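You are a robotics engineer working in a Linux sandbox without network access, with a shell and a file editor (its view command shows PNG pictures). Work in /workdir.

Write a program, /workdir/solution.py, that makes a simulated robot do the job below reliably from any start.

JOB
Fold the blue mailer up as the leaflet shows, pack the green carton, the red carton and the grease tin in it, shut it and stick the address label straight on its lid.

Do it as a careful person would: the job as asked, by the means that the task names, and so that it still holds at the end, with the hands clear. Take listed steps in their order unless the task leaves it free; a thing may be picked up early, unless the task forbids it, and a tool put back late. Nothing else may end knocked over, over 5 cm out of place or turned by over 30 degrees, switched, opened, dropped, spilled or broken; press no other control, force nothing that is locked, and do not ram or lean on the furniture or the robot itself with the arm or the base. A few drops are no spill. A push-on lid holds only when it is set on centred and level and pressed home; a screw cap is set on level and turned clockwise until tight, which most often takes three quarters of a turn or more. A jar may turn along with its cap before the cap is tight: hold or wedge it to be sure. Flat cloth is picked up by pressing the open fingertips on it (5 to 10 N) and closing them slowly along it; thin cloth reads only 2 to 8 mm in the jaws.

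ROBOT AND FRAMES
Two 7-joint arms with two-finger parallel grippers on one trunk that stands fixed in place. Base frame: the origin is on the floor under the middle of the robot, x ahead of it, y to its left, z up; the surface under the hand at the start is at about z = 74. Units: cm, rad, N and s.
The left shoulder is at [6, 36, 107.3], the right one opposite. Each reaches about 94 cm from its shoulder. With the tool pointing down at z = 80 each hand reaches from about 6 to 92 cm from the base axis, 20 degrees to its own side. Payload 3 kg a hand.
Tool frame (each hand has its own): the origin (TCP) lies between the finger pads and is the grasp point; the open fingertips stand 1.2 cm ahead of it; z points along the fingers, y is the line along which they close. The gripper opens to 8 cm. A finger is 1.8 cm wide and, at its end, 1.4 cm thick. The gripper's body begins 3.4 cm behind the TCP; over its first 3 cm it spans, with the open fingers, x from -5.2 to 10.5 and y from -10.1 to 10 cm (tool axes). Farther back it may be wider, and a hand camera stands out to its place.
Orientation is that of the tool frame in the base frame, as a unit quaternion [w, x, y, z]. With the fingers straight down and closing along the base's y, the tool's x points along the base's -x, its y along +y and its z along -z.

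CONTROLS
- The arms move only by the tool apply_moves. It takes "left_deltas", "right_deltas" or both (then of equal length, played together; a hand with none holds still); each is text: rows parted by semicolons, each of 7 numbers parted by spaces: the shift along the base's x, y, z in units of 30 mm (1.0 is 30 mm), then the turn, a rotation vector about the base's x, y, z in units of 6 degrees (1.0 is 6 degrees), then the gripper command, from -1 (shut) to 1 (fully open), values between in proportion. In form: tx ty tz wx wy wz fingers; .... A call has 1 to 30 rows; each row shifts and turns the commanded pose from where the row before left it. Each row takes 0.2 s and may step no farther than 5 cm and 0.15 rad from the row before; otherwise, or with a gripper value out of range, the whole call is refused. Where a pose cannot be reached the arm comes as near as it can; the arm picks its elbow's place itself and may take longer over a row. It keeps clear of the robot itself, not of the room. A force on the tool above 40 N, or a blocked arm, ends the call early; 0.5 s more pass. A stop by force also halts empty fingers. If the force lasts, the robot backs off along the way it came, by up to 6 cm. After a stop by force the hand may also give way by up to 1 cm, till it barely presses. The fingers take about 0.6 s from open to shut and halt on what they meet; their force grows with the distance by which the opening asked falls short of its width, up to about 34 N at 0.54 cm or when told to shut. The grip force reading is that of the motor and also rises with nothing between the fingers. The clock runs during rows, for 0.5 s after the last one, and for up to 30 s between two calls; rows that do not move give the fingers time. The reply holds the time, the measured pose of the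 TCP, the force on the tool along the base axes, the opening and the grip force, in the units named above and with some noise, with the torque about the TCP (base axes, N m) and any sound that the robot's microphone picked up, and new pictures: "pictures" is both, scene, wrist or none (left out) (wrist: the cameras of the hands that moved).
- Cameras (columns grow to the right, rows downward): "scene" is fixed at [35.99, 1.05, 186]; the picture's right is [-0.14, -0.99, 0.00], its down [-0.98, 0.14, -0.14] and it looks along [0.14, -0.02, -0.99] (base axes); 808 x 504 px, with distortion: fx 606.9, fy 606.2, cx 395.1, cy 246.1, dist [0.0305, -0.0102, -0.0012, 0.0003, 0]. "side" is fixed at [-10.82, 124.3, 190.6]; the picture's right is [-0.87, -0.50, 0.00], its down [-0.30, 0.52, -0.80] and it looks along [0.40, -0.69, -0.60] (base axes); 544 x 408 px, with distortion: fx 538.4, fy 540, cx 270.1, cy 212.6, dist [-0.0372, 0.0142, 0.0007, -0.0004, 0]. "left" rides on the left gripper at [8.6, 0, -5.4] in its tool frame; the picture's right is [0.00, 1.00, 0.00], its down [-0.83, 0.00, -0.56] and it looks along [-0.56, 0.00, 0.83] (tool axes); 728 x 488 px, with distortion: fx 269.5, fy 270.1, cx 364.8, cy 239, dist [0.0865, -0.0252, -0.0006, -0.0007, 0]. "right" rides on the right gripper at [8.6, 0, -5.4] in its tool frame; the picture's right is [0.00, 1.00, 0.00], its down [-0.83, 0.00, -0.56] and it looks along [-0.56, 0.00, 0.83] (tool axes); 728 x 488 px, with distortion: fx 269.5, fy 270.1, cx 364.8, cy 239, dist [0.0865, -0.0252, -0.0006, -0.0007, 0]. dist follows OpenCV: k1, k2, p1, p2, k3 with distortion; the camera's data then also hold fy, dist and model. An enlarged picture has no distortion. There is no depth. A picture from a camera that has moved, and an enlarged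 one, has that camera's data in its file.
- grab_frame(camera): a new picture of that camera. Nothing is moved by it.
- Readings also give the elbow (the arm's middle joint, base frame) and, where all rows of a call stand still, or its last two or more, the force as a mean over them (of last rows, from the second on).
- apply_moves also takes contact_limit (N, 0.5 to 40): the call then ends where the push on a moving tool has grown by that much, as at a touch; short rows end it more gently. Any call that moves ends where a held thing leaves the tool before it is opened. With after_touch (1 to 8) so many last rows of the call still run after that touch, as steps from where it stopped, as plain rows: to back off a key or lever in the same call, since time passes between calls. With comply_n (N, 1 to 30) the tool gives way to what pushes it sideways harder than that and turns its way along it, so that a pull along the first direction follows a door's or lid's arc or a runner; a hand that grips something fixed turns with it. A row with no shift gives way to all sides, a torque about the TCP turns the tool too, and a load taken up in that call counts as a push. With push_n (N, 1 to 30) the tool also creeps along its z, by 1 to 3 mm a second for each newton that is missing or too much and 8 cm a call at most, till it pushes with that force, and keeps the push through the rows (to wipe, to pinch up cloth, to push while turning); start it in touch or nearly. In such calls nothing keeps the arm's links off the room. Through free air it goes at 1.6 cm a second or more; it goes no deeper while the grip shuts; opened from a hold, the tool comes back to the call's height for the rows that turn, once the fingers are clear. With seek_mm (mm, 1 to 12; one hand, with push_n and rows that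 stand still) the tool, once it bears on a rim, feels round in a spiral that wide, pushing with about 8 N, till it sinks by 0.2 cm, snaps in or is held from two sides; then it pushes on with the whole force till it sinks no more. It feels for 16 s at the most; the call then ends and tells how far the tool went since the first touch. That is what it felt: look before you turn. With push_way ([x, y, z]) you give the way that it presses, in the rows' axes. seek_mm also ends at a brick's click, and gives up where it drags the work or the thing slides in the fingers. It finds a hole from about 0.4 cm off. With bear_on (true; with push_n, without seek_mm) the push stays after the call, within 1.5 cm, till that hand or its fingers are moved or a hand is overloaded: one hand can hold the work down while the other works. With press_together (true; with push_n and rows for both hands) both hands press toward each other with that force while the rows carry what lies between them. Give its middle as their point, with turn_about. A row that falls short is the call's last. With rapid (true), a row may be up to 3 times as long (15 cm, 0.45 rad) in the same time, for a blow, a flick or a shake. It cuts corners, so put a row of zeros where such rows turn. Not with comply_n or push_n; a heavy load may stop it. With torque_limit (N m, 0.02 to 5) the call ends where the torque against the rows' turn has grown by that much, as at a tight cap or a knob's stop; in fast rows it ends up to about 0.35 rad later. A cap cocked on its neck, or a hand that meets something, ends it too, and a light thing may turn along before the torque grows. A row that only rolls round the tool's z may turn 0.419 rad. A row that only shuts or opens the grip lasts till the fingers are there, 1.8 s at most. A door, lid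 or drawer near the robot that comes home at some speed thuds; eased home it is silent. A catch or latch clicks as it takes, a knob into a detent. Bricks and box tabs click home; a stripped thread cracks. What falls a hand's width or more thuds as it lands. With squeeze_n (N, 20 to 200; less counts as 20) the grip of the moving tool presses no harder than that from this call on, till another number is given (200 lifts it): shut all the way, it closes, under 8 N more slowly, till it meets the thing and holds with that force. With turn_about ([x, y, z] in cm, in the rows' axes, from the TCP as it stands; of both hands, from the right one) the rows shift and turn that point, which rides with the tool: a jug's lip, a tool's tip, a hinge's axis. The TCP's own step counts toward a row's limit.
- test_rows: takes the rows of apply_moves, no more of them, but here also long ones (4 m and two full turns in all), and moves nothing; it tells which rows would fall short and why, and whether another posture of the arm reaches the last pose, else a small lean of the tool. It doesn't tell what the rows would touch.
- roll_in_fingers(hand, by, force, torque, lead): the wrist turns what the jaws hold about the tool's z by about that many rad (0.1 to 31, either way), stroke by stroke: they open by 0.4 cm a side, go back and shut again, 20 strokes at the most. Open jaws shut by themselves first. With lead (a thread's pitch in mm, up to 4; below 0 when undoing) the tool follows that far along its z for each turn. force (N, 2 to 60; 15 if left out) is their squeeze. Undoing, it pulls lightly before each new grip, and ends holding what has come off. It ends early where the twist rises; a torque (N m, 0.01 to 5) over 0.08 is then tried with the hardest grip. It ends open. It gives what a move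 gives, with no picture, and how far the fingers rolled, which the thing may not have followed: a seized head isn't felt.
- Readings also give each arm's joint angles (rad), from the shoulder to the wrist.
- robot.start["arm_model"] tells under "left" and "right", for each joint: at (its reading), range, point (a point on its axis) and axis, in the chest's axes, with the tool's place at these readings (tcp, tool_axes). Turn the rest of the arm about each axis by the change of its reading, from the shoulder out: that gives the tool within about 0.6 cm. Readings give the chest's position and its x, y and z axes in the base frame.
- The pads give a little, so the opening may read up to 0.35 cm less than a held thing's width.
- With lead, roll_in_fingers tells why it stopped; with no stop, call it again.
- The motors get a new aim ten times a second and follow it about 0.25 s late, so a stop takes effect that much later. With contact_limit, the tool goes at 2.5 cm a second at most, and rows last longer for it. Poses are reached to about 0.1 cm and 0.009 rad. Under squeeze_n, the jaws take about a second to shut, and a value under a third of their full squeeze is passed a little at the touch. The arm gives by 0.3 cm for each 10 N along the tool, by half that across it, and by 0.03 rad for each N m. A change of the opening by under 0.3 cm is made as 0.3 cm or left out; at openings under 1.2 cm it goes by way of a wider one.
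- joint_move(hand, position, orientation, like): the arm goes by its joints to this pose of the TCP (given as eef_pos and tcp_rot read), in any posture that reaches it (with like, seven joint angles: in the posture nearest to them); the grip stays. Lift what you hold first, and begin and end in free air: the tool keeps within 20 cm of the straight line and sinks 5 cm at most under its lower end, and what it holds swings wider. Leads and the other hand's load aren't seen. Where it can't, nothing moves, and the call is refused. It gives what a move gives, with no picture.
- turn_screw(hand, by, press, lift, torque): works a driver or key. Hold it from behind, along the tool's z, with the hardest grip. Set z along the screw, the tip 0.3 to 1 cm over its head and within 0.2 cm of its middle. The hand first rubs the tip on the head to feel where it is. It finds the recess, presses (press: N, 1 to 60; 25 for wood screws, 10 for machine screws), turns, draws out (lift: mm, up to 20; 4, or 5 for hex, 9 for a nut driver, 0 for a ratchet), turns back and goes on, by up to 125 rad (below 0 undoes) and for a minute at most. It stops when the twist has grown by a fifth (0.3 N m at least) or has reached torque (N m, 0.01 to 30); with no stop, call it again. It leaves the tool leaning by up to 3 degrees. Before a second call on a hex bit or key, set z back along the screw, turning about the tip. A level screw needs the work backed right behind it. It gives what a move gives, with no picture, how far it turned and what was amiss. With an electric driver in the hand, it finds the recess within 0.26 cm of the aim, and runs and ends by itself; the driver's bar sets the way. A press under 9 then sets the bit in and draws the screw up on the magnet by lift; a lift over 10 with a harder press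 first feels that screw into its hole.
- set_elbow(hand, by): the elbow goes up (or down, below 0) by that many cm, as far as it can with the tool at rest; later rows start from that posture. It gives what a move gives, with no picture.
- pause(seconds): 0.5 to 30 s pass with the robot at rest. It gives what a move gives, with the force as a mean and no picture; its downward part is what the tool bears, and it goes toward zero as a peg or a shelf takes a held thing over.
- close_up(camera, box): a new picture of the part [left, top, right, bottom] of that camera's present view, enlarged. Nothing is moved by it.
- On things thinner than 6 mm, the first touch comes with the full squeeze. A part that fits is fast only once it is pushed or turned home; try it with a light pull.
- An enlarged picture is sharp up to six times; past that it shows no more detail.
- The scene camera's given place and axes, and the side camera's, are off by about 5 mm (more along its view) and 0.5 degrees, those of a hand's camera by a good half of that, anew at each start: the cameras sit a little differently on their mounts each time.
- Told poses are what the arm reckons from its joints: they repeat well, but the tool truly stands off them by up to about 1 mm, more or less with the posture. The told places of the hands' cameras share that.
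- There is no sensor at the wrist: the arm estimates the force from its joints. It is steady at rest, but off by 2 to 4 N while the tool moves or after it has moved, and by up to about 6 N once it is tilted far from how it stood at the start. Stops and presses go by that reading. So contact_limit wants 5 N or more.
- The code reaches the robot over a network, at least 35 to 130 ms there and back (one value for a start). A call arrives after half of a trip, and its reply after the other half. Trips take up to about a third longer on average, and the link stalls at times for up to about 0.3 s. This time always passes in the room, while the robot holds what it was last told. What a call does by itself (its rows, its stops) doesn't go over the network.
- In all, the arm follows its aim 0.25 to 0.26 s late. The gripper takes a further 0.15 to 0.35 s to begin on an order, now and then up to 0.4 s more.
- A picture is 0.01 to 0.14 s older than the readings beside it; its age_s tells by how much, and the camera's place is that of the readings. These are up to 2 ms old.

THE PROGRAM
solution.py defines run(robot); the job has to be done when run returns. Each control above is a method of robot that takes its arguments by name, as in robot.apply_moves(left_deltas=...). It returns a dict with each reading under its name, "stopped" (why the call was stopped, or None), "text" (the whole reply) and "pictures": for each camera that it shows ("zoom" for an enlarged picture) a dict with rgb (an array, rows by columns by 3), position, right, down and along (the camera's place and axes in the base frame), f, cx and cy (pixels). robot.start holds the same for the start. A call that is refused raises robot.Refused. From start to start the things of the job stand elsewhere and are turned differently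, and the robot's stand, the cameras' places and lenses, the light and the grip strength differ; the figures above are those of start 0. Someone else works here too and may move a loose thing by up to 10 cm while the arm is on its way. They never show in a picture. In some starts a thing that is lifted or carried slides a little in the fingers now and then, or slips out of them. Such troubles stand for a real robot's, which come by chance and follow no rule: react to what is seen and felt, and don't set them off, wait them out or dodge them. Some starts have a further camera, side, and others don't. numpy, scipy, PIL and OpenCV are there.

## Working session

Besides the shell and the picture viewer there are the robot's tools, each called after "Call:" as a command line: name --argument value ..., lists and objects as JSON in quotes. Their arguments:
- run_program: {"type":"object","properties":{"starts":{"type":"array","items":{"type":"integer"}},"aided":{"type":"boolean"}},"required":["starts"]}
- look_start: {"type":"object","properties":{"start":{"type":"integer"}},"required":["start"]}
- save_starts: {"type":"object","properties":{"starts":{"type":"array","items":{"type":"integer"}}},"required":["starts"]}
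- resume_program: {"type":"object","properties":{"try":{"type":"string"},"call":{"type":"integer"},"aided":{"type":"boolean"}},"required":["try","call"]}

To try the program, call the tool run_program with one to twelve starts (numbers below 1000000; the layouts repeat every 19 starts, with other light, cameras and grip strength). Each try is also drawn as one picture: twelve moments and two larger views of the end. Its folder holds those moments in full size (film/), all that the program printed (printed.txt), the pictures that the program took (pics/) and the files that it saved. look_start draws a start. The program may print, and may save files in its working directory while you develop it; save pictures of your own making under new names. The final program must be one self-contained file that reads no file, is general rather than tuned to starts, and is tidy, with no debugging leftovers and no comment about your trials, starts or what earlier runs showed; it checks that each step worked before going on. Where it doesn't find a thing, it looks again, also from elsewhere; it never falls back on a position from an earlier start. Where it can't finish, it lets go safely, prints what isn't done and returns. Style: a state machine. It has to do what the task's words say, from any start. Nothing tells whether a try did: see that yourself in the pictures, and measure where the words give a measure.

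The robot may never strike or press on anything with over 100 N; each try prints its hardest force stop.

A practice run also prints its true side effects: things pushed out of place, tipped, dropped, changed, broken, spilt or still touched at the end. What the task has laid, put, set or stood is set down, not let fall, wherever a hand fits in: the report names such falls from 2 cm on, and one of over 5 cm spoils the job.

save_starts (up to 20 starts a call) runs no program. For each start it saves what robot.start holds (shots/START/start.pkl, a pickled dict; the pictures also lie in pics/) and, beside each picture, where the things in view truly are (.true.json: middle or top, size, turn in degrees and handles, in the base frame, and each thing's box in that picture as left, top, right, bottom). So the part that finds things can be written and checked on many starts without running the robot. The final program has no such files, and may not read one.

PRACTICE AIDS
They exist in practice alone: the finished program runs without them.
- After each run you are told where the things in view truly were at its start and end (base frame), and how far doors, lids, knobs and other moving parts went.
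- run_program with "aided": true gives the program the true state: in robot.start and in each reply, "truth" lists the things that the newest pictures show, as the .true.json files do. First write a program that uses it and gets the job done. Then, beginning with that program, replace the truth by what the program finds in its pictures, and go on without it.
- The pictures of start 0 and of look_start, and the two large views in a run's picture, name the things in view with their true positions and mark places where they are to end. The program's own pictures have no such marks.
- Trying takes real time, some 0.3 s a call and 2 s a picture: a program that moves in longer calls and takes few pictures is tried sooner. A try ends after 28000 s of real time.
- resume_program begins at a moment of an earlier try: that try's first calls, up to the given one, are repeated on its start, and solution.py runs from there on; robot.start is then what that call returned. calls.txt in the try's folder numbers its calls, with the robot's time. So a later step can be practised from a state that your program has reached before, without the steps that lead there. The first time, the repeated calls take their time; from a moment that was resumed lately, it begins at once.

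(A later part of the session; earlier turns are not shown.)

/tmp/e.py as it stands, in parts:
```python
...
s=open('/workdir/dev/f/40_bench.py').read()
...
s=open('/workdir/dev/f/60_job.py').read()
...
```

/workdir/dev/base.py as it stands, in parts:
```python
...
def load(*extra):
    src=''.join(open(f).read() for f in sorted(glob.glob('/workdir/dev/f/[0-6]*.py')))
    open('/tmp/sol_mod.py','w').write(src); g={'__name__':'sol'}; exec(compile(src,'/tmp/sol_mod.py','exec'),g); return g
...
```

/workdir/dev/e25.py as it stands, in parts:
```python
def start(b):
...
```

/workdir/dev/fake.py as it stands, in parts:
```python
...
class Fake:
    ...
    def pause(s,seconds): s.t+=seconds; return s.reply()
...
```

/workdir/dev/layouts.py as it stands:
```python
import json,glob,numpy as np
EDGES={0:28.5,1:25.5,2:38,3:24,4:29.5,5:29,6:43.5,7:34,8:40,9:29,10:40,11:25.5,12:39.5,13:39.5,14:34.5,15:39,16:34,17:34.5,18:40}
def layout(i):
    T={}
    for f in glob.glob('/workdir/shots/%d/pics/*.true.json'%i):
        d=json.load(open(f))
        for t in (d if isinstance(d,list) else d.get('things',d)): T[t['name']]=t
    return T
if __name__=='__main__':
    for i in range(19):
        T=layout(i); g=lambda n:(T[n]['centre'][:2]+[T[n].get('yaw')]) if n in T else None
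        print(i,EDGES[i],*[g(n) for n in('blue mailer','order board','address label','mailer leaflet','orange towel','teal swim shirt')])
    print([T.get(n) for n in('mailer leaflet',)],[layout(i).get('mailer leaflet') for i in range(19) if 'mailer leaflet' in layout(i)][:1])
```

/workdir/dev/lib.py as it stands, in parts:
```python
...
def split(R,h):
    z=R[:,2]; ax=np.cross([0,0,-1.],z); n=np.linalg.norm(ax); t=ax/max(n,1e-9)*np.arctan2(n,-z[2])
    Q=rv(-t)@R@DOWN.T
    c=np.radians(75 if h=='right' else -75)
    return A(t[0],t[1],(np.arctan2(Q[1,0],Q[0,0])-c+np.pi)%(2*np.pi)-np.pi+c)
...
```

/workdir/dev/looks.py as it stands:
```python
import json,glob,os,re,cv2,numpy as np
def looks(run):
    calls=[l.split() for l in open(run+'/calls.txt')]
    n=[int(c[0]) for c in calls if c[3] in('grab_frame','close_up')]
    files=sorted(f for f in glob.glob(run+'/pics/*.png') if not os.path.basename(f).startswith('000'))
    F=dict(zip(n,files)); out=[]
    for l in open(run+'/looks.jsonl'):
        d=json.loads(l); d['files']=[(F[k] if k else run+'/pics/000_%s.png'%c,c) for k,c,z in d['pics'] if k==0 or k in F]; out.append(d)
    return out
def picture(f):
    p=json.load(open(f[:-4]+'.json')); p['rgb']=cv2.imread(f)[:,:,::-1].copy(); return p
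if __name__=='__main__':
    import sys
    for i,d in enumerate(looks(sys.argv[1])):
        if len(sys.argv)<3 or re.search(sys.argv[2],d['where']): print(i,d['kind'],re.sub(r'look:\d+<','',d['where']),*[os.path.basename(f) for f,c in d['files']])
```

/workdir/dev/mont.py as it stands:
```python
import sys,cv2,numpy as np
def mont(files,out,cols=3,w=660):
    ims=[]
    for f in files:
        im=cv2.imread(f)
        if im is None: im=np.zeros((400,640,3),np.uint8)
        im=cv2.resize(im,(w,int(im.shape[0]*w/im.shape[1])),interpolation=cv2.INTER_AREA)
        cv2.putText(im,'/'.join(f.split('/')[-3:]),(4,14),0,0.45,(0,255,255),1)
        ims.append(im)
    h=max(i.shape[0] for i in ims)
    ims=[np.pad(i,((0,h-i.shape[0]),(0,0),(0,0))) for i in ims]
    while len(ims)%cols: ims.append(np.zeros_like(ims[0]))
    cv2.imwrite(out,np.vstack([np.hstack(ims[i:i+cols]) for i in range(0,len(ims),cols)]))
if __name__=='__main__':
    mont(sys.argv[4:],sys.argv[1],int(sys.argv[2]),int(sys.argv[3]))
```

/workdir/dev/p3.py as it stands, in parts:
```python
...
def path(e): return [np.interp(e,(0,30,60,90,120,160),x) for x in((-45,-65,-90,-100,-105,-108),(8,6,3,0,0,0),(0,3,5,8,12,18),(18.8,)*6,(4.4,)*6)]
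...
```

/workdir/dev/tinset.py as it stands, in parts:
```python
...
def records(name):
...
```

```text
truly, at the start (base frame, cm): blue mailer middle [38.0, 4.2, 74.1], turned -73.0 degrees; green carton middle [48.3, 34.0, 75.6], turned -94.0 degrees; blue mailer inside top [38.4, 4.3, 74.3], turned -73.0 degrees; red carton middle [40.5, 34.6, 75.6], turned -94.0 degrees; grease tin middle [32.9, 35.2, 75.6], turned -94.0 degrees; address label middle [47.3, -32.6, 81.5], turned -116.0 degrees; orange towel middle [59.8, 56.0, 75.9], its own corners [[56.8, 51.2, 74.3], [51.2, 59.6, 74.3], [54.7, 60.9, 78.0], [72.1, 47.5, 74.3]], 36% lying open; blue mailer right lid wing middle [58.6, -1.2, 74.1], turned to 0.0 degrees (shut 90.0, open 0.0); blue mailer right back ear middle [50.2, -4.6, 74.1], turned to 0.0 degrees (shut 90.0, open 0.0); order board middle [40.3, 34.6, 74.4], turned -94.0 degrees; blue mailer right inner wall middle [44.2, -15.7, 74.1], turned to 0.0 degrees (shut 90.0, open 0.0); blue mailer right wall top middle [43.1, -12.2, 74.1], turned to 0.0 degrees (shut 90.0, open 0.0); blue mailer right outer wall middle [42.0, -8.5, 74.1], turned to -0.0 degrees (shut 90.0, open 0.0); label feeder middle [51.2, -34.5, 77.7], turned -116.0 degrees; blue mailer lid middle [55.3, 9.5, 74.1], turned to -0.0 degrees (shut 90.0, open 0.0); blue mailer left lid wing middle [51.9, 20.3, 74.1], turned to 0.0 degrees (shut 90.0, open 0.0)
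truly, at the end (base frame, cm): blue mailer middle [57.1, 0.2, 74.1], turned -89.0 degrees; green carton middle [57.8, -2.8, 75.1], turned 0.0 degrees; blue mailer inside top [57.5, 0.2, 74.3], turned -89.0 degrees; red carton middle [57.9, 3.1, 75.1], turned 0.0 degrees; grease tin middle [56.8, 0.1, 76.7], turned 86.0 degrees; address label middle [57.3, -1.8, 81.0], turned -89.0 degrees; label feeder middle [51.2, -34.5, 77.7], turned -116.0 degrees; orange towel middle [59.8, 56.0, 75.9], its own corners [[56.8, 51.2, 74.3], [51.2, 59.6, 74.3], [54.7, 60.9, 78.0], [72.1, 47.5, 74.3]], 36% lying open; teal swim shirt middle [63.7, -57.9, 77.2], its own corners (two of the hem, then the upper outer ends) [[71.6, -57.5, 74.1], [64.4, -58.3, 74.1], [58.8, -48.1, 74.1], [69.2, -65.6, 74.1]], the middle of its top edge [55.3, -55.7, 74.5], 21% lying open; order board middle [40.3, 34.6, 74.4], turned -94.0 degrees; blue mailer left wall top middle [57.0, 9.7, 81.1], turned to 81.9 degrees (shut 90.0, open 0.0); blue mailer right wall top middle [57.2, -9.3, 81.1], turned to 82.2 degrees (shut 90.0, open 0.0); blue mailer left outer wall middle [57.0, 10.1, 77.6], turned to 89.7 degrees (shut 90.0, open 0.0); blue mailer right outer wall middle [57.2, -9.6, 77.6], turned to 89.6 degrees (shut 90.0, open 0.0); blue mailer left inner wall middle [57.0, 9.4, 77.8], turned to 97.4 degrees (shut 90.0, open 0.0); blue mailer left back ear middle [60.1, 9.8, 77.4], turned to 89.5 degrees (shut 90.0, open 0.0)
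truly, parts that move: blue mailer right lid wing turns from 90 (shut) to 0 (open) degrees: 0 at the start, 0 to 157.9 on the way, 92 at the end; blue mailer right back ear turns from 90 (shut) to 0 (open) degrees: 0 at the start, -1.2 to 146.2 on the way, 89.5 at the end; blue mailer right inner wall turns from 90 (shut) to 0 (open) degrees: 0 at the start, 0 to 112.2 on the way, 97.2 at the end; blue mailer right wall top turns from 90 (shut) to 0 (open) degrees: 0 at the start, 0 to 98 on the way, 82.2 at the end; blue mailer right outer wall turns from 90 (shut) to 0 (open) degrees: -0 at the start, -0 to 90.4 on the way, 89.6 at the end; blue mailer lid turns from 90 (shut) to 0 (open) degrees: -0 at the start, -2.4 to 91.5 on the way, 91.5 at the end; blue mailer left lid wing turns from 90 (shut) to 0 (open) degrees: 0 at the start, 0 to 160.5 on the way, 94.9 at the end; blue mailer left back ear turns from 90 (shut) to 0 (open) degrees: 0 at the start, -2.9 to 139.3 on the way, 89.5 at the end

start 69: the program ran to its end; ended at 712 s after 375 calls; force stops 0; side effects: none; picture: runs/127_start69/film.png
truly, at the start (base frame, cm): blue mailer middle [55.1, -4.8, 74.1], turned -95.0 degrees; green carton middle [49.8, 25.7, 75.6], turned 96.0 degrees; blue mailer inside top [55.5, -4.8, 74.3], turned -95.0 degrees; red carton middle [57.5, 26.5, 75.6], turned 96.0 degrees; grease tin middle [65.1, 27.2, 75.6], turned 96.0 degrees; address label middle [56.4, -44.8, 81.5], turned -79.0 degrees; order board middle [57.7, 26.5, 74.4], turned 96.0 degrees; blue mailer right wall top middle [53.6, -21.8, 74.1], turned to 0.0 degrees (shut 90.0, open 0.0); blue mailer right inner wall middle [53.3, -25.5, 74.1], turned to 0.0 degrees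 (shut 90.0, open 0.0); blue mailer right front ear middle [45.1, -15.9, 74.1], turned to -0.0 degrees (shut 90.0, open 0.0); blue mailer right outer wall middle [53.9, -18.0, 74.1], turned to -0.0 degrees (shut 90.0, open 0.0); blue mailer left inner wall middle [56.9, 16.0, 74.1], turned to 0.0 degrees (shut 90.0, open 0.0); blue mailer left wall top middle [56.6, 12.3, 74.1], turned to 0.0 degrees (shut 90.0, open 0.0); blue mailer right back ear middle [63.0, -17.5, 74.1], turned to 0.0 degrees (shut 90.0, open 0.0); blue mailer front wall middle [46.0, -4.0, 74.1], turned to 0.0 degrees (shut 90.0, open 0.0); blue mailer left outer wall middle [56.2, 8.5, 74.1], turned to -0.0 degrees (shut 90.0, open 0.0)
truly, at the end (base frame, cm): blue mailer middle [56.7, -2.5, 74.1], turned -90.0 degrees; green carton middle [57.3, -5.5, 75.1], turned 179.0 degrees; blue mailer inside top [57.1, -2.5, 74.3], turned -90.0 degrees; red carton middle [57.2, 0.4, 75.1], turned 179.0 degrees; grease tin middle [56.5, -2.6, 76.7], turned -86.0 degrees; address label middle [57.0, -4.6, 81.0], turned -90.0 degrees; label feeder middle [60.6, -43.9, 77.7], turned -79.0 degrees; order board middle [57.7, 26.5, 74.4], turned 96.0 degrees; orange towel middle [74.7, 46.0, 75.9], its own corners [[71.8, 41.2, 74.3], [66.1, 49.6, 74.3], [69.7, 50.9, 78.0], [87.1, 37.6, 74.3]], 36% lying open; blue mailer right wall top middle [56.7, -12.1, 81.1], turned to 82.0 degrees (shut 90.0, open 0.0); blue mailer right outer wall middle [56.7, -12.4, 77.6], turned to 89.7 degrees (shut 90.0, open 0.0); blue mailer right lid wing middle [56.8, -11.2, 78.3], turned to 90.3 degrees (shut 90.0, open 0.0); blue mailer right inner wall middle [56.7, -11.7, 77.7], turned to 97.4 degrees (shut 90.0,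 open 0.0); blue mailer right back ear middle [59.7, -12.1, 77.4], turned to 89.5 degrees (shut 90.0, open 0.0); blue mailer right front ear middle [53.5, -12.0, 77.5], turned to 89.5 degrees (shut 90.0, open 0.0); blue mailer left wall top middle [56.8, 7.0, 81.1], turned to 82.0 degrees (shut 90.0, open 0.0)
truly, parts that move: blue mailer right wall top turns from 90 (shut) to 0 (open) degrees: 0 at the start, 0 to 98.7 on the way, 82 at the end; blue mailer right inner wall turns from 90 (shut) to 0 (open) degrees: 0 at the start, 0 to 108.8 on the way, 97.4 at the end; blue mailer right front ear turns from 90 (shut) to 0 (open) degrees: -0 at the start, -21.9 to 132.8 on the way, 89.5 at the end; blue mailer right outer wall turns from 90 (shut) to 0 (open) degrees: -0 at the start, -0 to 90.3 on the way, 89.7 at the end; blue mailer left inner wall turns from 90 (shut) to 0 (open) degrees: 0 at the start, 0 to 107.5 on the way, 97.5 at the end; blue mailer left wall top turns from 90 (shut) to 0 (open) degrees: 0 at the start, -0.5 to 98.4 on the way, 82 at the end; blue mailer right back ear turns from 90 (shut) to 0 (open) degrees: 0 at the start, -1.2 to 144.2 on the way, 89.5 at the end; blue mailer front wall turns from 90 (shut) to 0 (open) degrees: 0 at the start, 0 to 144.4 on the way, 89.4 at the end

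start 70: the program ran to its end; ended at 750 s after 392 calls; force stops 0; side effects: none; picture: runs/127_start70/film.png
truly, at the start (base frame, cm): blue mailer middle [52.3, -2.0, 74.1], turned -116.0 degrees; green carton middle [54.5, 28.7, 75.6], turned 83.0 degrees; blue mailer inside top [52.7, -2.2, 74.3], turned -116.0 degrees; red carton middle [62.3, 27.8, 75.6], turned 83.0 degrees; grease tin middle [69.8, 27.0, 75.6], turned 83.0 degrees; address label middle [54.0, -44.9, 81.5], turned -76.0 degrees; blue mailer right lid wing middle [63.7, -20.0, 74.1], turned to 0.0 degrees (shut 90.0, open 0.0); order board middle [62.5, 27.8, 74.4], turned 83.0 degrees; blue mailer left front ear middle [49.4, 12.7, 74.1], turned to -0.0 degrees (shut 90.0, open 0.0); blue mailer right back ear middle [55.2, -16.7, 74.1], turned to 0.0 degrees (shut 90.0, open 0.0); blue mailer left inner wall middle [61.3, 16.7, 74.1], turned to 0.0 degrees (shut 90.0, open 0.0); blue mailer lid middle [68.6, -9.9, 74.1], turned to -0.0 degrees (shut 90.0, open 0.0); blue mailer left wall top middle [59.7, 13.4, 74.1], turned to 0.0 degrees (shut 90.0, open 0.0); blue mailer tuck flap middle [76.3, -13.6, 74.1], turned to -0.0 degrees (shut 90.0, open 0.0); blue mailer back wall middle [60.5, -6.0, 74.1], turned to -0.0 degrees (shut 90.0, open 0.0); blue mailer left outer wall middle [58.1, 10.0, 74.1], turned to -0.0 degrees (shut 90.0, open 0.0)
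truly, at the end (base frame, cm): blue mailer middle [56.0, -0.5, 74.1], turned -89.0 degrees; green carton middle [56.6, -3.4, 75.1], turned -179.0 degrees; blue mailer inside top [56.4, -0.5, 74.3], turned -89.0 degrees; red carton middle [56.7, 2.6, 75.1], turned -179.0 degrees; grease tin middle [55.8, -0.5, 76.7], turned -96.0 degrees; address label middle [56.2, -2.6, 81.0], turned -88.0 degrees; label feeder middle [58.2, -43.9, 77.7], turned -76.0 degrees; order board middle [62.5, 27.8, 74.4], turned 83.0 degrees; orange towel middle [74.8, 46.0, 75.9], its own corners [[71.8, 41.2, 74.3], [66.2, 49.6, 74.3], [69.7, 50.9, 78.0], [87.1, 37.5, 74.3]], 36% lying open; blue mailer right wall top middle [56.2, -10.1, 81.1], turned to 81.7 degrees (shut 90.0, open 0.0); blue mailer left wall top middle [55.7, 9.0, 81.1], turned to 81.2 degrees (shut 90.0, open 0.0); blue mailer right outer wall middle [56.2, -10.4, 77.6], turned to 89.7 degrees (shut 90.0, open 0.0); blue mailer right inner wall middle [56.2, -9.7, 77.8], turned to 97.6 degrees (shut 90.0, open 0.0); blue mailer right back ear middle [59.2, -10.0, 77.4], turned to 89.5 degrees (shut 90.0, open 0.0); blue mailer right lid wing middle [56.3, -9.1, 78.3], turned to 92.8 degrees (shut 90.0, open 0.0); blue mailer right front ear middle [53.0, -10.1, 77.5], turned to 89.5 degrees (shut 90.0, open 0.0)
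truly, parts that move: blue mailer right lid wing turns from 90 (shut) to 0 (open) degrees: 0 at the start, 0 to 158.7 on the way, 92.8 at the end; blue mailer left front ear turns from 90 (shut) to 0 (open) degrees: -0 at the start, -25.2 to 131.9 on the way, 89.5 at the end; blue mailer right back ear turns from 90 (shut) to 0 (open) degrees: 0 at the start, -1.2 to 146.1 on the way, 89.5 at the end; blue mailer left inner wall turns from 90 (shut) to 0 (open) degrees: 0 at the start, 0 to 108.9 on the way, 98.2 at the end; blue mailer lid turns from 90 (shut) to 0 (open) degrees: -0 at the start, -1.9 to 91.5 on the way, 91.5 at the end; blue mailer left wall top turns from 90 (shut) to 0 (open) degrees: 0 at the start, -0.5 to 97.5 on the way, 81.2 at the end; blue mailer tuck flap turns from 90 (shut) to 0 (open) degrees: -0 at the start, -0 to 117.3 on the way, 88.2 at the end; blue mailer back wall turns from 90 (shut) to 0 (open) degrees: -0 at the start, -0 to 91.1 on the way, 90.9 at the end

start 71: the program ran to its end; ended at 1037 s after 665 calls; force stops 0; side effects: order label is still touched; picture: runs/127_start71/film.png
truly, at the start (base frame, cm): blue mailer middle [51.8, -2.1, 74.1], turned -97.0 degrees; green carton middle [53.8, 49.3, 75.6], turned -32.0 degrees; blue mailer inside top [52.2, -2.1, 74.3], turned -97.0 degrees; red carton middle [49.6, 42.7, 75.6], turned -32.0 degrees; grease tin middle [45.6, 36.3, 75.6], turned -32.0 degrees; address label middle [59.1, -28.8, 81.5], turned -100.0 degrees; blue mailer right outer wall middle [50.3, -15.3, 74.1], turned to -0.0 degrees (shut 90.0, open 0.0); order board middle [49.5, 42.6, 74.4], turned -32.0 degrees; blue mailer right back ear middle [59.3, -15.0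, 74.1], turned to 0.0 degrees (shut 90.0, open 0.0); blue mailer right wall top middle [49.9, -19.0, 74.1], turned to 0.0 degrees (shut 90.0, open 0.0); blue mailer back wall middle [60.9, -3.1, 74.1], turned to -0.0 degrees (shut 90.0, open 0.0); blue mailer right front ear middle [41.5, -13.0, 74.1], turned to -0.0 degrees (shut 90.0, open 0.0); blue mailer front wall middle [42.8, -1.0, 74.1], turned to 0.0 degrees (shut 90.0, open 0.0); blue mailer right inner wall middle [49.4, -22.7, 74.1], turned to 0.0 degrees (shut 90.0, open 0.0); blue mailer right lid wing middle [68.4, -15.3, 74.1], turned to 0.0 degrees (shut 90.0, open 0.0); blue mailer lid middle [69.7, -4.1, 74.1], turned to -0.0 degrees (shut 90.0, open 0.0)
truly, at the end (base frame, cm): blue mailer middle [56.7, 0.2, 74.1], turned -88.0 degrees; green carton middle [57.4, -2.8, 75.1], turned 1.0 degrees; blue mailer inside top [57.1, 0.2, 74.3], turned -88.0 degrees; red carton middle [57.5, 3.1, 75.1], turned 2.0 degrees; grease tin middle [56.6, 0.2, 76.7], turned 149.0 degrees; address label middle [55.8, -37.7, 104.3], turned -177.0 degrees; label feeder middle [63.3, -29.5, 77.7], turned -100.0 degrees; order board middle [49.5, 42.6, 74.4], turned -32.0 degrees; teal swim shirt middle [73.7, -52.9, 77.2], its own corners (two of the hem, then the upper outer ends) [[81.6, -52.4, 74.1], [74.4, -53.3, 74.1], [68.8, -43.1, 74.1], [79.2, -60.6, 74.1]], the middle of its top edge [65.3, -50.7, 74.5], 21% lying open; blue mailer left wall top middle [56.5, 9.7, 81.1], turned to 82.4 degrees (shut 90.0, open 0.0); blue mailer right wall top middle [57.0, -9.3, 81.1], turned to 83.9 degrees (shut 90.0, open 0.0); orange towel middle [69.7, 61.0, 75.9], its own corners [[66.8, 56.2, 74.3], [61.1, 64.6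, 74.3], [64.7, 65.9, 78.0], [82.1, 52.6, 74.3]], 36% lying open; blue mailer left outer wall middle [56.4, 10.0, 77.6], turned to 89.6 degrees (shut 90.0, open 0.0); blue mailer right outer wall middle [57.0, -9.7, 77.6], turned to 89.6 degrees (shut 90.0, open 0.0); blue mailer left back ear middle [59.5, 9.8, 77.4], turned to 89.5 degrees (shut 90.0, open 0.0); blue mailer left inner wall middle [56.5, 9.3, 77.7], turned to 96.9 degrees (shut 90.0, open 0.0)
truly, parts that move: blue mailer right outer wall turns from 90 (shut) to 0 (open) degrees: -0 at the start, -0 to 90.3 on the way, 89.6 at the end; blue mailer right back ear turns from 90 (shut) to 0 (open) degrees: 0 at the start, -1.2 to 144.1 on the way, 89.5 at the end; blue mailer right wall top turns from 90 (shut) to 0 (open) degrees: 0 at the start, 0 to 97.8 on the way, 83.9 at the end; blue mailer back wall turns from 90 (shut) to 0 (open) degrees: -0 at the start, -0 to 91.1 on the way, 90.9 at the end; blue mailer right front ear turns from 90 (shut) to 0 (open) degrees: -0 at the start, -24.1 to 133.9 on the way, 89.5 at the end; blue mailer front wall turns from 90 (shut) to 0 (open) degrees: 0 at the start, 0 to 145.2 on the way, 89.4 at the end; blue mailer right inner wall turns from 90 (shut) to 0 (open) degrees: 0 at the start, 0 to 107.2 on the way, 95.5 at the end; blue mailer right lid wing turns from 90 (shut) to 0 (open) degrees: 0 at the start, 0 to 158 on the way, 92.9 at the end
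stick_label: the label has slipped out of the right hand
take_label: the label is not where it was
take_label: the label is not seen on its feeder
take_label: the label is not seen on its feeder
take_label: the label is not seen on its feeder
take_label: the label is not seen on its feeder
take_label: the label is not where it was
take_label: the label is not seen on its feeder
take_label: the label is not seen on its feeder
take_label: the label is not where it was
take_label: the label is not seen on its feeder
take_label: the label is not seen on its feeder
take_label: the label is not seen on its feeder
take_label: the label is not seen on its feeder
take_label: the label is not where it was
Not done: stick the label
```

```bash
cd /workdir; ls runs/127_start71 runs/127_start71/pics | head -20; head -5 runs/127_start71/calls.txt | cut -c1-300; grep -n '' runs/127_start71/calls.txt | sed -n '325,365p' | cut -c1-200
```

```text
runs/127_start71:
calls.txt
film
film.png
pics
printed.txt
solution.py

runs/127_start71/pics:
000_left.json
000_left.png
000_right.json
000_right.png
000_scene.json
000_scene.png
000_side.json
000_side.png
002_scene.json
002_scene.png
003_left.json
1 3.1 s apply_moves
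2 3.3 s grab_frame
3 3.5 s grab_frame
4 3.7 s grab_frame
5 6.8 s apply_moves
325:325 662.2 s close_up
326:326 662.4 s grab_frame
327:327 662.5 s grab_frame
328:328 664.8 s apply_moves
329:329 664.9 s close_up
330:330 665.1 s grab_frame
331:331 665.2 s grab_frame
332:332 668.6 s apply_moves
333:333 681.3 s pause
334:334 683.7 s apply_moves
335:335 686.4 s apply_moves
336:336 686.6 s close_up
337:337 686.8 s grab_frame
338:338 687.0 s grab_frame
339:339 687.7 s close_up
340:340 687.9 s grab_frame
341:341 688.0 s grab_frame
342:342 690.5 s apply_moves
343:343 690.9 s close_up
344:344 691.1 s grab_frame
345:345 694.0 s apply_moves
346:346 694.1 s close_up
347:347 694.3 s grab_frame
348:348 701.0 s apply_moves
349:349 704.4 s apply_moves
350:350 707.1 s apply_moves
351:351 709.0 s apply_moves
352:352 710.3 s apply_moves
353:353 712.8 s apply_moves
354:354 715.1 s apply_moves
355:355 718.5 s joint_move
356:356 719.5 s apply_moves
357:357 719.7 s close_up
358:358 719.9 s grab_frame
359:359 720.1 s grab_frame
360:360 720.9 s close_up
361:361 721.1 s grab_frame
362:362 721.3 s grab_frame
363:363 724.5 s apply_moves
364:364 724.6 s close_up
365:365 724.8 s grab_frame
```

View /workdir/runs/127_start71/film.png

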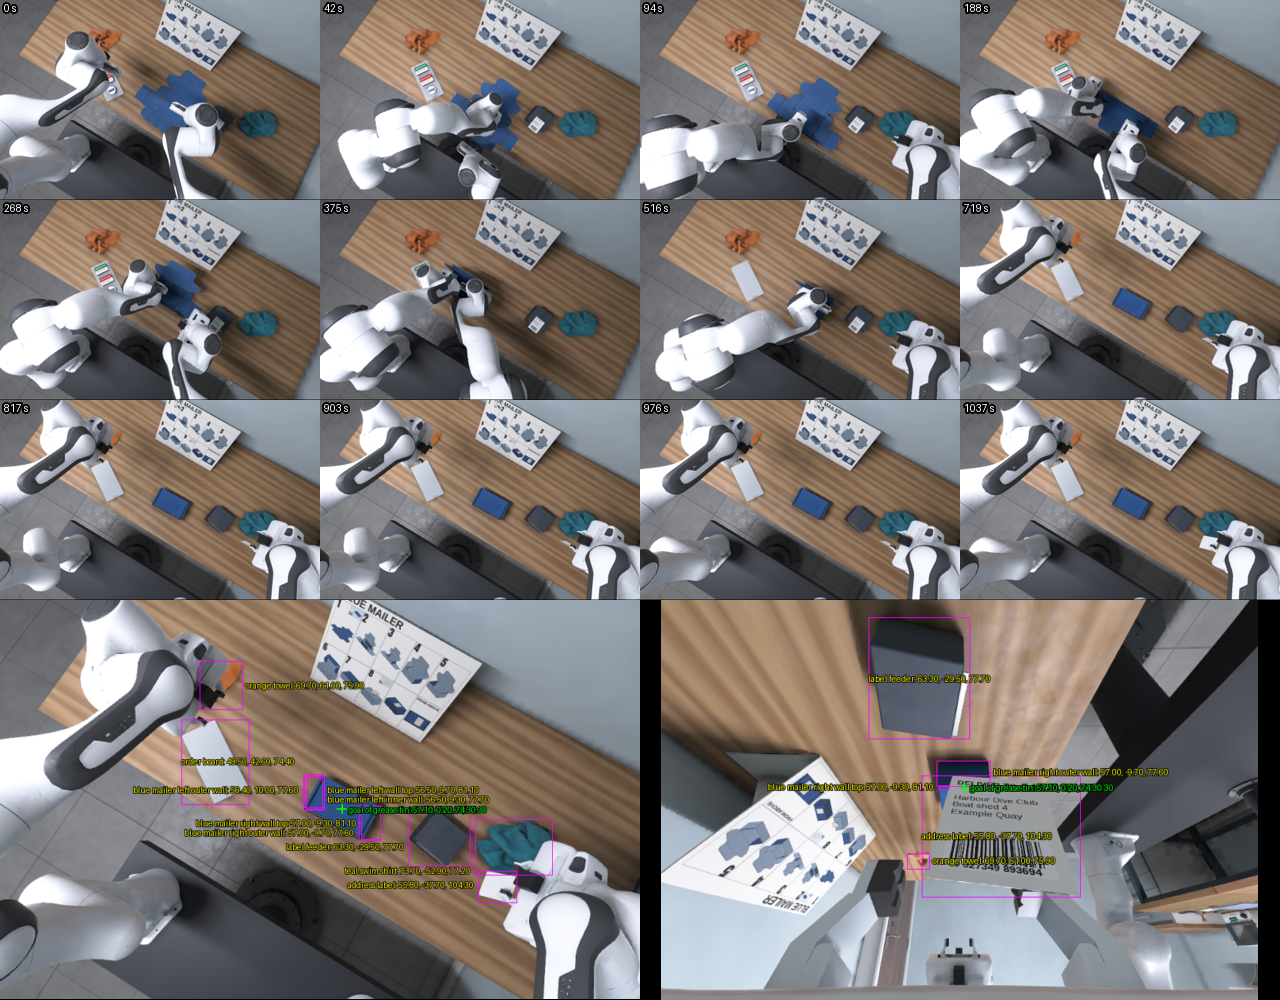

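```bash
cd /workdir; cat > solution.py <<'E'
def run(robot):
    print(robot.start['text'][-900:])
    print([robot.pause(seconds=0.5)['right_opening'] for i in range(25)])
    r=robot.grab_frame(camera='right'); print(r['text'][:600]); print([k for k in r])
E
grep -h "take_label\|stick_label" runs/1[12]*/log.txt | grep -o "r e[0-9.]* F[-0-9,]* o0\.[01][0-9]" | grep -o "o0.*" | sort | uniq -c
```

```text
      1 o0.00
     39 o0.03
     25 o0.04
```

Call:
resume_program --try "runs/127_start71" --call 350

```text
start 71: the program ran to its end; ended at 736 s after 26 calls; force stops 0; side effects: order label is still touched; picture: runs/128_start71/film.png
truly, at the start (base frame, cm): blue mailer middle [51.8, -2.1, 74.1], turned -97.0 degrees; green carton middle [53.8, 49.3, 75.6], turned -32.0 degrees; blue mailer inside top [52.2, -2.1, 74.3], turned -97.0 degrees; red carton middle [49.6, 42.7, 75.6], turned -32.0 degrees; grease tin middle [45.6, 36.3, 75.6], turned -32.0 degrees; address label middle [59.1, -28.8, 81.5], turned -100.0 degrees; blue mailer right outer wall middle [50.3, -15.3, 74.1], turned to -0.0 degrees (shut 90.0, open 0.0); order board middle [49.5, 42.6, 74.4], turned -32.0 degrees; blue mailer right back ear middle [59.3, -15.0, 74.1], turned to 0.0 degrees (shut 90.0, open 0.0); blue mailer right wall top middle [49.9, -19.0, 74.1], turned to 0.0 degrees (shut 90.0, open 0.0); blue mailer back wall middle [60.9, -3.1, 74.1], turned to -0.0 degrees (shut 90.0, open 0.0); blue mailer right front ear middle [41.5, -13.0, 74.1], turned to -0.0 degrees (shut 90.0, open 0.0); blue mailer front wall middle [42.8, -1.0, 74.1], turned to 0.0 degrees (shut 90.0, open 0.0); blue mailer right inner wall middle [49.4, -22.7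, 74.1], turned to 0.0 degrees (shut 90.0, open 0.0); blue mailer right lid wing middle [68.4, -15.3, 74.1], turned to 0.0 degrees (shut 90.0, open 0.0); blue mailer lid middle [69.7, -4.1, 74.1], turned to -0.0 degrees (shut 90.0, open 0.0)
truly, at the end (base frame, cm): blue mailer middle [56.7, 0.2, 74.1], turned -88.0 degrees; green carton middle [57.4, -2.8, 75.1], turned 1.0 degrees; blue mailer inside top [57.1, 0.2, 74.3], turned -88.0 degrees; red carton middle [57.5, 3.1, 75.1], turned 2.0 degrees; grease tin middle [56.6, 0.2, 76.7], turned 149.0 degrees; address label middle [54.5, -2.1, 86.1], turned -89.0 degrees; blue mailer lid middle [56.8, 0.2, 80.8], turned to 91.5 degrees (shut 90.0, open 0.0); blue mailer front wall middle [51.0, 0.0, 77.6], turned to 89.4 degrees (shut 90.0, open 0.0); blue mailer tuck flap middle [51.3, 0.0, 77.5], turned to 88.1 degrees (shut 90.0, open 0.0); blue mailer right wall top middle [57.0, -9.3, 81.1], turned to 83.9 degrees (shut 90.0, open 0.0); blue mailer right lid wing middle [57.1, -8.4, 78.3], turned to 92.9 degrees (shut 90.0, open 0.0); blue mailer right front ear middle [53.8, -9.4, 77.5], turned to 89.5 degrees (shut 90.0, open 0.0); blue mailer right inner wall middle [57.0, -8.9, 77.7], turned to 95.5 degrees (shut 90.0, open 0.0); blue mailer right outer wall middle [57.0, -9.7, 77.6], turned to 89.6 degrees (shut 90.0, open 0.0); blue mailer left wall top middle [56.5, 9.7, 81.1], turned to 82.4 degrees (shut 90.0, open 0.0); blue mailer back wall middle [62.3, 0.3, 77.6], turned to 90.9 degrees (shut 90.0, open 0.0)
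truly, parts that move: blue mailer right outer wall turns from 90 (shut) to 0 (open) degrees: -0 at the start, -0 to 90.3 on the way, 89.6 at the end; blue mailer right back ear turns from 90 (shut) to 0 (open) degrees: 0 at the start, -1.2 to 144.1 on the way, 89.5 at the end; blue mailer right wall top turns from 90 (shut) to 0 (open) degrees: 0 at the start, 0 to 97.8 on the way, 83.9 at the end; blue mailer back wall turns from 90 (shut) to 0 (open) degrees: -0 at the start, -0 to 91.1 on the way, 90.9 at the end; blue mailer right front ear turns from 90 (shut) to 0 (open) degrees: -0 at the start, -24.1 to 133.9 on the way, 89.5 at the end; blue mailer front wall turns from 90 (shut) to 0 (open) degrees: 0 at the start, 0 to 145.2 on the way, 89.4 at the end; blue mailer right inner wall turns from 90 (shut) to 0 (open) degrees: 0 at the start, 0 to 107.2 on the way, 95.5 at the end; blue mailer right lid wing turns from 90 (shut) to 0 (open) degrees: 0 at the start, 0 to 158 on the way, 92.9 at the end
clock: 707.1
left_eef_pos: [58.02, 37.98, 107.98]
left_tcp_rot: [0.136, 0.693, 0.695, -0.134]
left_force: [0.3, -1.5, 0.1]
left_torque: [0.02, 0.14, -0.14]
left_opening: 6.49
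left_grip_force: 0.1
left_joint angles: [0.754, -0.089, -0.892, 2.128, 0.344, 1.143, -1.859]
left_elbow: [12.09, 39.11, 139.21]
right_eef_pos: [51.73, -2.06, 88.27]
right_tcp_rot: [-0.332, 0.633, -0.62, 0.322]
right_force: [0.7, -2.2, 3.8]
right_torque: [0.12, 0.21, 0.37]
right_opening: 0.0
right_grip_force: 40.7
right_joint angles: [1.218, 0.349, -0.518, 2.288, -2.002, 0.487, 1.072]
right_elbow: [15.91, -20.9, 134.51]
right joints allow a turn about the tool's z of: [1.047, -6.109]
chest position: [-0.01, -0.0, 107.3]
chest axes: [[1.0, 0.0, 0.0], [0.0, 1.0, 0.0001], [0.0, -0.0001, 1.0]]
[0.04, 0.04, 0.04, 0.04, 0.04, 0.04, 0.04, 0.04, 0.04, 0.04, 0.04, 0.04, 0.04, 0.04, 0.04, 0.04, 0.04, 0.04, 0.04, 0.04, 0.04, 0.04, 0.04, 0.04, 0.04]
taken
['stopped', 'text', 'taken', 'pictures']
```

```bash
cd /workdir; grep -h -o "| [lr] e[0-9.]* F[-0-9,]* o0\.0[0-9]" runs/1[12]*/log.txt | grep -o "o0.*" | sort | uniq -c; awk '$1>=205 && $1<=330 {printf "%s:%s:%s ", $1,$2,substr($4,1,2)}' runs/127_start67/calls.txt; ls runs/127_start67/pics | grep png | awk -F_ '$1>=205 && $1<=330' | tr '\n' ' '
```

```text
   1260 o0.00
     62 o0.03
     36 o0.04
      1 o0.06
205:447.6:cl 206:447.7:gr 207:449.5:ap 208:449.6:cl 209:449.7:gr 210:451.7:ap 211:453.8:ap 212:455.4:ap 213:456.8:ap 214:458.6:ap 215:460.2:ap 216:461.0:ap 217:461.1:cl 218:461.2:gr 219:461.3:gr 220:462.1:cl 221:462.2:gr 222:462.4:gr 223:465.0:ap 224:465.2:cl 225:465.3:gr 226:467.0:ap 227:467.1:cl 228:467.2:gr 229:469.0:ap 230:471.0:ap 231:473.2:ap 232:475.1:ap 233:477.2:ap 234:479.0:ap 235:480.2:ap 236:482.1:ap 237:484.2:ap 238:487.5:jo 239:488.3:ap 240:488.4:cl 241:488.5:gr 242:488.7:gr 243:489.5:cl 244:489.6:gr 245:489.7:gr 246:492.6:ap 247:492.8:cl 248:492.9:gr 249:494.6:ap 250:494.7:cl 251:494.8:gr 252:496.4:ap 253:496.5:cl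 254:496.6:gr 255:498.1:ap 256:498.2:cl 257:498.4:gr 258:499.9:ap 259:500.0:cl 260:500.2:gr 261:502.7:ap 262:503.9:ap 263:505.8:ap 264:507.6:ap 265:508.4:ap 266:508.5:cl 267:508.6:gr 268:508.7:gr 269:509.5:cl 270:509.6:gr 271:509.7:gr 272:512.9:ap 273:513.0:cl 274:513.1:gr 275:514.9:ap 276:515.0:cl 277:515.1:gr 278:516.7:ap 279:516.8:cl 280:516.9:gr 281:518.5:ap 282:518.6:cl 283:518.7:gr 284:520.3:ap 285:520.4:cl 286:520.5:gr 287:523.1:ap 288:524.3:ap 289:526.1:ap 290:528.0:ap 291:528.8:ap 292:528.9:cl 293:529.0:gr 294:529.1:gr 295:530.0:cl 296:530.1:gr 297:530.2:gr 298:533.3:ap 299:533.4:cl 300:533.5:gr 301:535.4:ap 302:535.5:cl 303:535.6:gr 304:537.1:ap 305:537.2:cl 306:537.4:gr 307:539.0:ap 308:539.1:cl 309:539.2:gr 310:540.8:ap 311:540.9:cl 312:541.0:gr 313:543.6:ap 314:544.8:ap 315:546.6:ap 316:548.5:ap 317:549.3:ap 318:549.4:cl 319:549.5:gr 320:549.6:gr 321:550.5:cl 322:550.6:gr 323:550.7:gr 324:553.9:ap 325:554.0:cl 326:554.2:gr 327:555.9:ap 328:556.0:cl 329:556.1:gr 330:557.7:ap 205_right.png 206_zoom.png 207_left.png 208_right.png 210_zoom.png 211_left.png 213_zoom.png 214_left.png 221_zoom.png 222_left.png 223_right.png 229_zoom.png 230_left.png 231_right.png 232_zoom.png 233_left.png 234_right.png 235_zoom.png 237_left.png 238_right.png 240_zoom.png 241_left.png 243_zoom.png 244_left.png 252_zoom.png 253_left.png 254_right.png 255_zoom.png 256_left.png 257_right.png 259_zoom.png 260_left.png 262_zoom.png 263_left.png 276_zoom.png 277_left.png 278_right.png 279_zoom.png 280_left.png 281_right.png 283_zoom.png 284_left.png 287_zoom.png 288_left.png 290_zoom.png 291_left.png 293_zoom.png 294_left.png 296_zoom.png 297_left.png 303_zoom.png 304_left.png 305_right.png 306_zoom.png 307_left.png 308_right.png 310_zoom.png 311_left.png 313_zoom.png 314_left.png 316_zoom.png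 317_left.png 319_zoom.png 320_left.png 322_zoom.png 323_left.png 330_zoom.png 
```

```bash
cd /workdir; P=runs/127_start67/pics; python3 dev/mont.py v/m1.png 4 400 $P/279_zoom.png $P/283_zoom.png $P/284_left.png $P/288_left.png $P/291_left.png $P/294_left.png $P/297_left.png $P/296_zoom.png; for f in 284 288 291 294 297; do python3 -c "
import json;d=json.load(open('$P/${f}_left.json'));print(d.get('position'),d.get('right'))"; done
```

```text
[51.82, 35.68, 96.23] [0.7422, 0.6702, 0.0018]
[51.76, 35.66, 88.22] [0.743, 0.6692, 0.0013]
[53.62, 37.37, 88.25] [0.7428, 0.6695, 0.001]
[51.82, 35.64, 88.23] [0.7431, 0.6691, 0.0019]
[53.6, 37.39, 88.26] [0.7429, 0.6693, 0.0008]
```

View /workdir/v/m1.png

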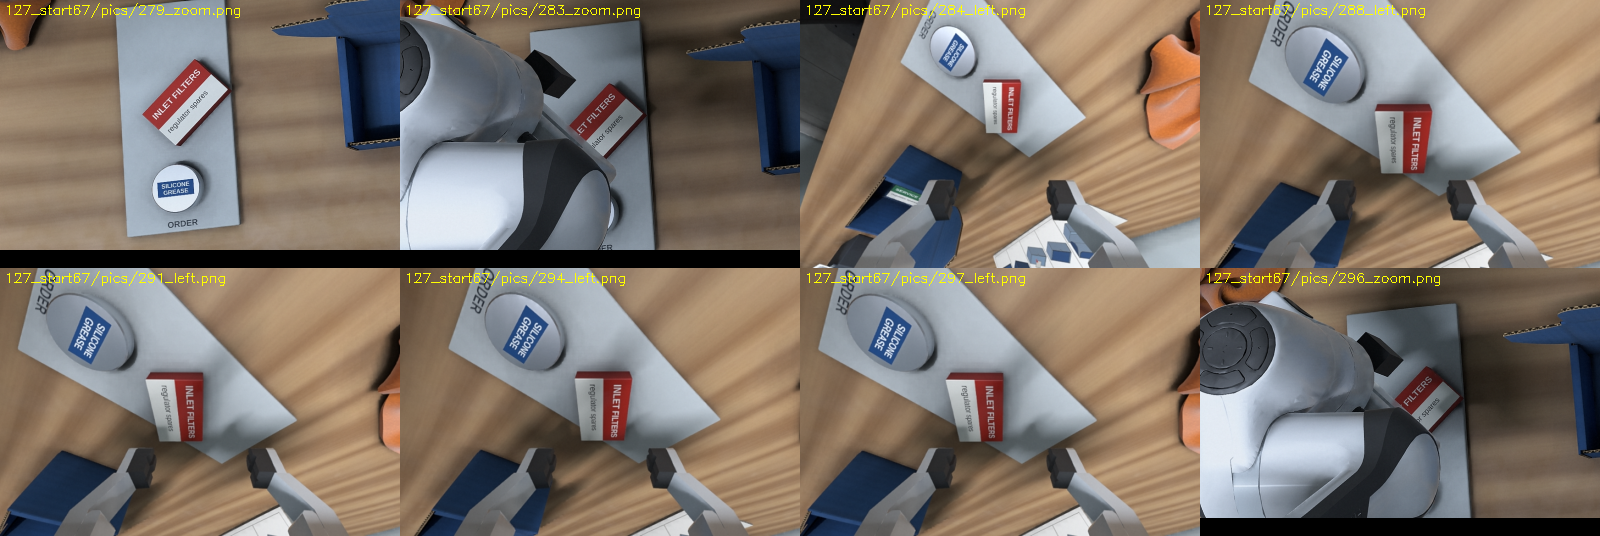

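```bash
cd /workdir; cat dev/tinset.py dev/t20.py; cat dev/base.py | head -60
```

```text
import sys,pickle; sys.path.insert(0,'/workdir/dev')
from looks import *
def load_code():
    g={}
    for f in ('00_head','10_arms','20_card','30_sight','32_eyes','34_eyes'): exec(open('/workdir/dev/f/%s.py'%f).read(),g)
    return g
def records(name):
    out=[]
    for run in sorted(glob.glob('/workdir/runs/*')):
        if not os.path.exists(run+'/looks.jsonl') or not os.path.exists(run+'/log.txt'): continue
        cal=[l for l in open(run+'/log.txt') if l.startswith('CAL')]
        if not cal: continue
        cal=cal[0][4:]; i=cal.index('} [')+1; cams=json.loads(cal[:i]); B=json.loads(cal[i:])
        try: L=looks(run)
        except Exception as e: continue
        seen=set()
        for d in L:
            if d['kind']=='find' and d['name']==name and name in d['truth'] and len(d['files'])>1:
                t=d['truth'][name]; f=d['files']
                whole='zoom' not in f[0][0]
                if not whole:
                    k=max(i for i,(x,c) in enumerate(f) if c=='scene'); f=f[k:]
                key=(tuple(t['centre']),len(f),tuple(np.round(json.load(open(f[min(1,len(f)-1)][0][:-4]+'.json'))['position'])))
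                if key in seen: continue
                seen.add(key)
                out.append(dict(run=os.path.basename(run),files=f,cams=cams,B=B,t=t,near=d['near'],whole=whole,truth=d['truth']))
    return out
def views_of(g,r):
    cams={}
    for n,c in r['cams'].items():
        cams[n]=g['Camera'](); cams[n].cast=c[0]; cams[n].mount=np.array(c[1:])
    return [g['View'](picture(f),cams[c]) for f,c in r['files']]
if __name__=='__main__':
    for n in ('grease tin','green carton','red carton','address label'):
        R=records(n); print(n,len(R),len({r['run'] for r in R})); pickle.dump(R,open('/workdir/dev/set_%s.pkl'%n.split()[0],'wb'))
    g=load_code(); R=pickle.load(open('/workdir/dev/set_grease.pkl','rb')); tiles=[]
    for r in R[::2]:
        c=np.array(r['t']['centre'])+(0,0,.8); P=g['around']((0,0,0),4,.1)@g['rot_z'](r['t']['yaw']).T+c
        for v in views_of(g,r)[:2]:
            tiles.append(g['sample'](v.rgb,v.project(P))[::-1].astype('uint8'))
    tiles=tiles[:160]; tiles+=[tiles[0]*0]*(-len(tiles)%20)
    cv2.imwrite('/workdir/v/m1.png',np.vstack([np.hstack(tiles[i:i+20]) for i in range(0,len(tiles),20)])[:,:,::-1])
import sys,time; sys.path.insert(0,'/workdir/dev')
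from tinset import *
g=load_code(); globals().update(g)
name=sys.argv[1]; S=GOODS.get(name,LABEL); R=pickle.load(open('/workdir/dev/set_%s.pkl'%name.split()[0],'rb')); R=[r for r in R if re.search(sys.argv[2],r['run'])] if len(sys.argv)>2 else R
E=[];T=[]
for r in R:
    V=views_of(g,r); t=r['t']; z=r['near'][2]
    P=grid(r['B'][0]-4,r['B'][1],-62,66,z,CELL) if r['whole'] else around(r['near'],16)
    t0=time.time(); th=S.find(V,P); T.append(time.time()-t0)
    e=th and np.hypot(*(th.top[:2]-t['centre'][:2])); a=th and abs(wrap(th.yaw-t['yaw'],-90,180))
    far=not r['whole'] and np.abs(vec(*t['centre'][:2])-r['near'][:2]).max()>13
    if (not th and not far) or th and (e>.35 or a>2.5 or (th.height>2)!=(t['tilt']>45)): print(r['run'],len(V),os.path.basename(r['files'][0][0]),t['centre'],t['yaw'],t['tilt'],th and (th.top.round(1),round(th.yaw),th.height))
    if th: E.append(e)
print(len(R),len(E),'err',np.percentile(E,[50,90,100]).round(2),'time',np.percentile(T,[50,90,100]).round(2))
import sys,json,glob,os,re,time,numpy as np,cv2
sys.path.insert(0,'/workdir/dev')
def load(*extra):
    src=''.join(open(f).read() for f in sorted(glob.glob('/workdir/dev/f/[0-6]*.py')))
    open('/tmp/sol_mod.py','w').write(src); g={'__name__':'sol'}; exec(compile(src,'/tmp/sol_mod.py','exec'),g); return g
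from looks import looks,picture
from layouts import EDGES,layout
np.set_printoptions(precision=2,suppress=True,linewidth=200)
```

```bash
cd /workdir; python3 - <<'E'
import sys; sys.path.insert(0,'/workdir/dev')
from tinset import *
for n in ('grease tin','green carton','red carton','address label'):
    R=records(n); print(n,len(R),len({r['run'] for r in R})); pickle.dump(R,open('/workdir/dev/set_%s.pkl'%n.split()[0],'wb'))
E
cat dev/looks.py; ls runs/127_start67/pics | head -30 | tr '\n' ' '
```

```text
grease tin 226 47
green carton 252 51
red carton 229 49
address label 268 65
import json,glob,os,re,cv2,numpy as np
def looks(run):
    calls=[l.split() for l in open(run+'/calls.txt')]
    n=[int(c[0]) for c in calls if c[3] in('grab_frame','close_up')]
    files=sorted(f for f in glob.glob(run+'/pics/*.png') if not os.path.basename(f).startswith('000'))
    F=dict(zip(n,files)); out=[]
    for l in open(run+'/looks.jsonl'):
        d=json.loads(l); d['files']=[(F[k] if k else run+'/pics/000_%s.png'%c,c) for k,c,z in d['pics'] if k==0 or k in F]; out.append(d)
    return out
def picture(f):
    p=json.load(open(f[:-4]+'.json')); p['rgb']=cv2.imread(f)[:,:,::-1].copy(); return p
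if __name__=='__main__':
    import sys
    for i,d in enumerate(looks(sys.argv[1])):
        if len(sys.argv)<3 or re.search(sys.argv[2],d['where']): print(i,d['kind'],re.sub(r'look:\d+<','',d['where']),*[os.path.basename(f) for f,c in d['files']])
000_left.json 000_left.png 000_right.json 000_right.png 000_scene.json 000_scene.png 000_side.json 000_side.png 002_scene.json 002_scene.png 003_left.json 003_left.png 004_right.json 004_right.png 006_left.json 006_left.png 007_right.json 007_right.png 010_zoom.json 010_zoom.png 012_zoom.json 012_zoom.png 013_left.json 013_left.png 014_right.json 014_right.png 020_zoom.json 020_zoom.png 021_left.json 021_left.png 
```

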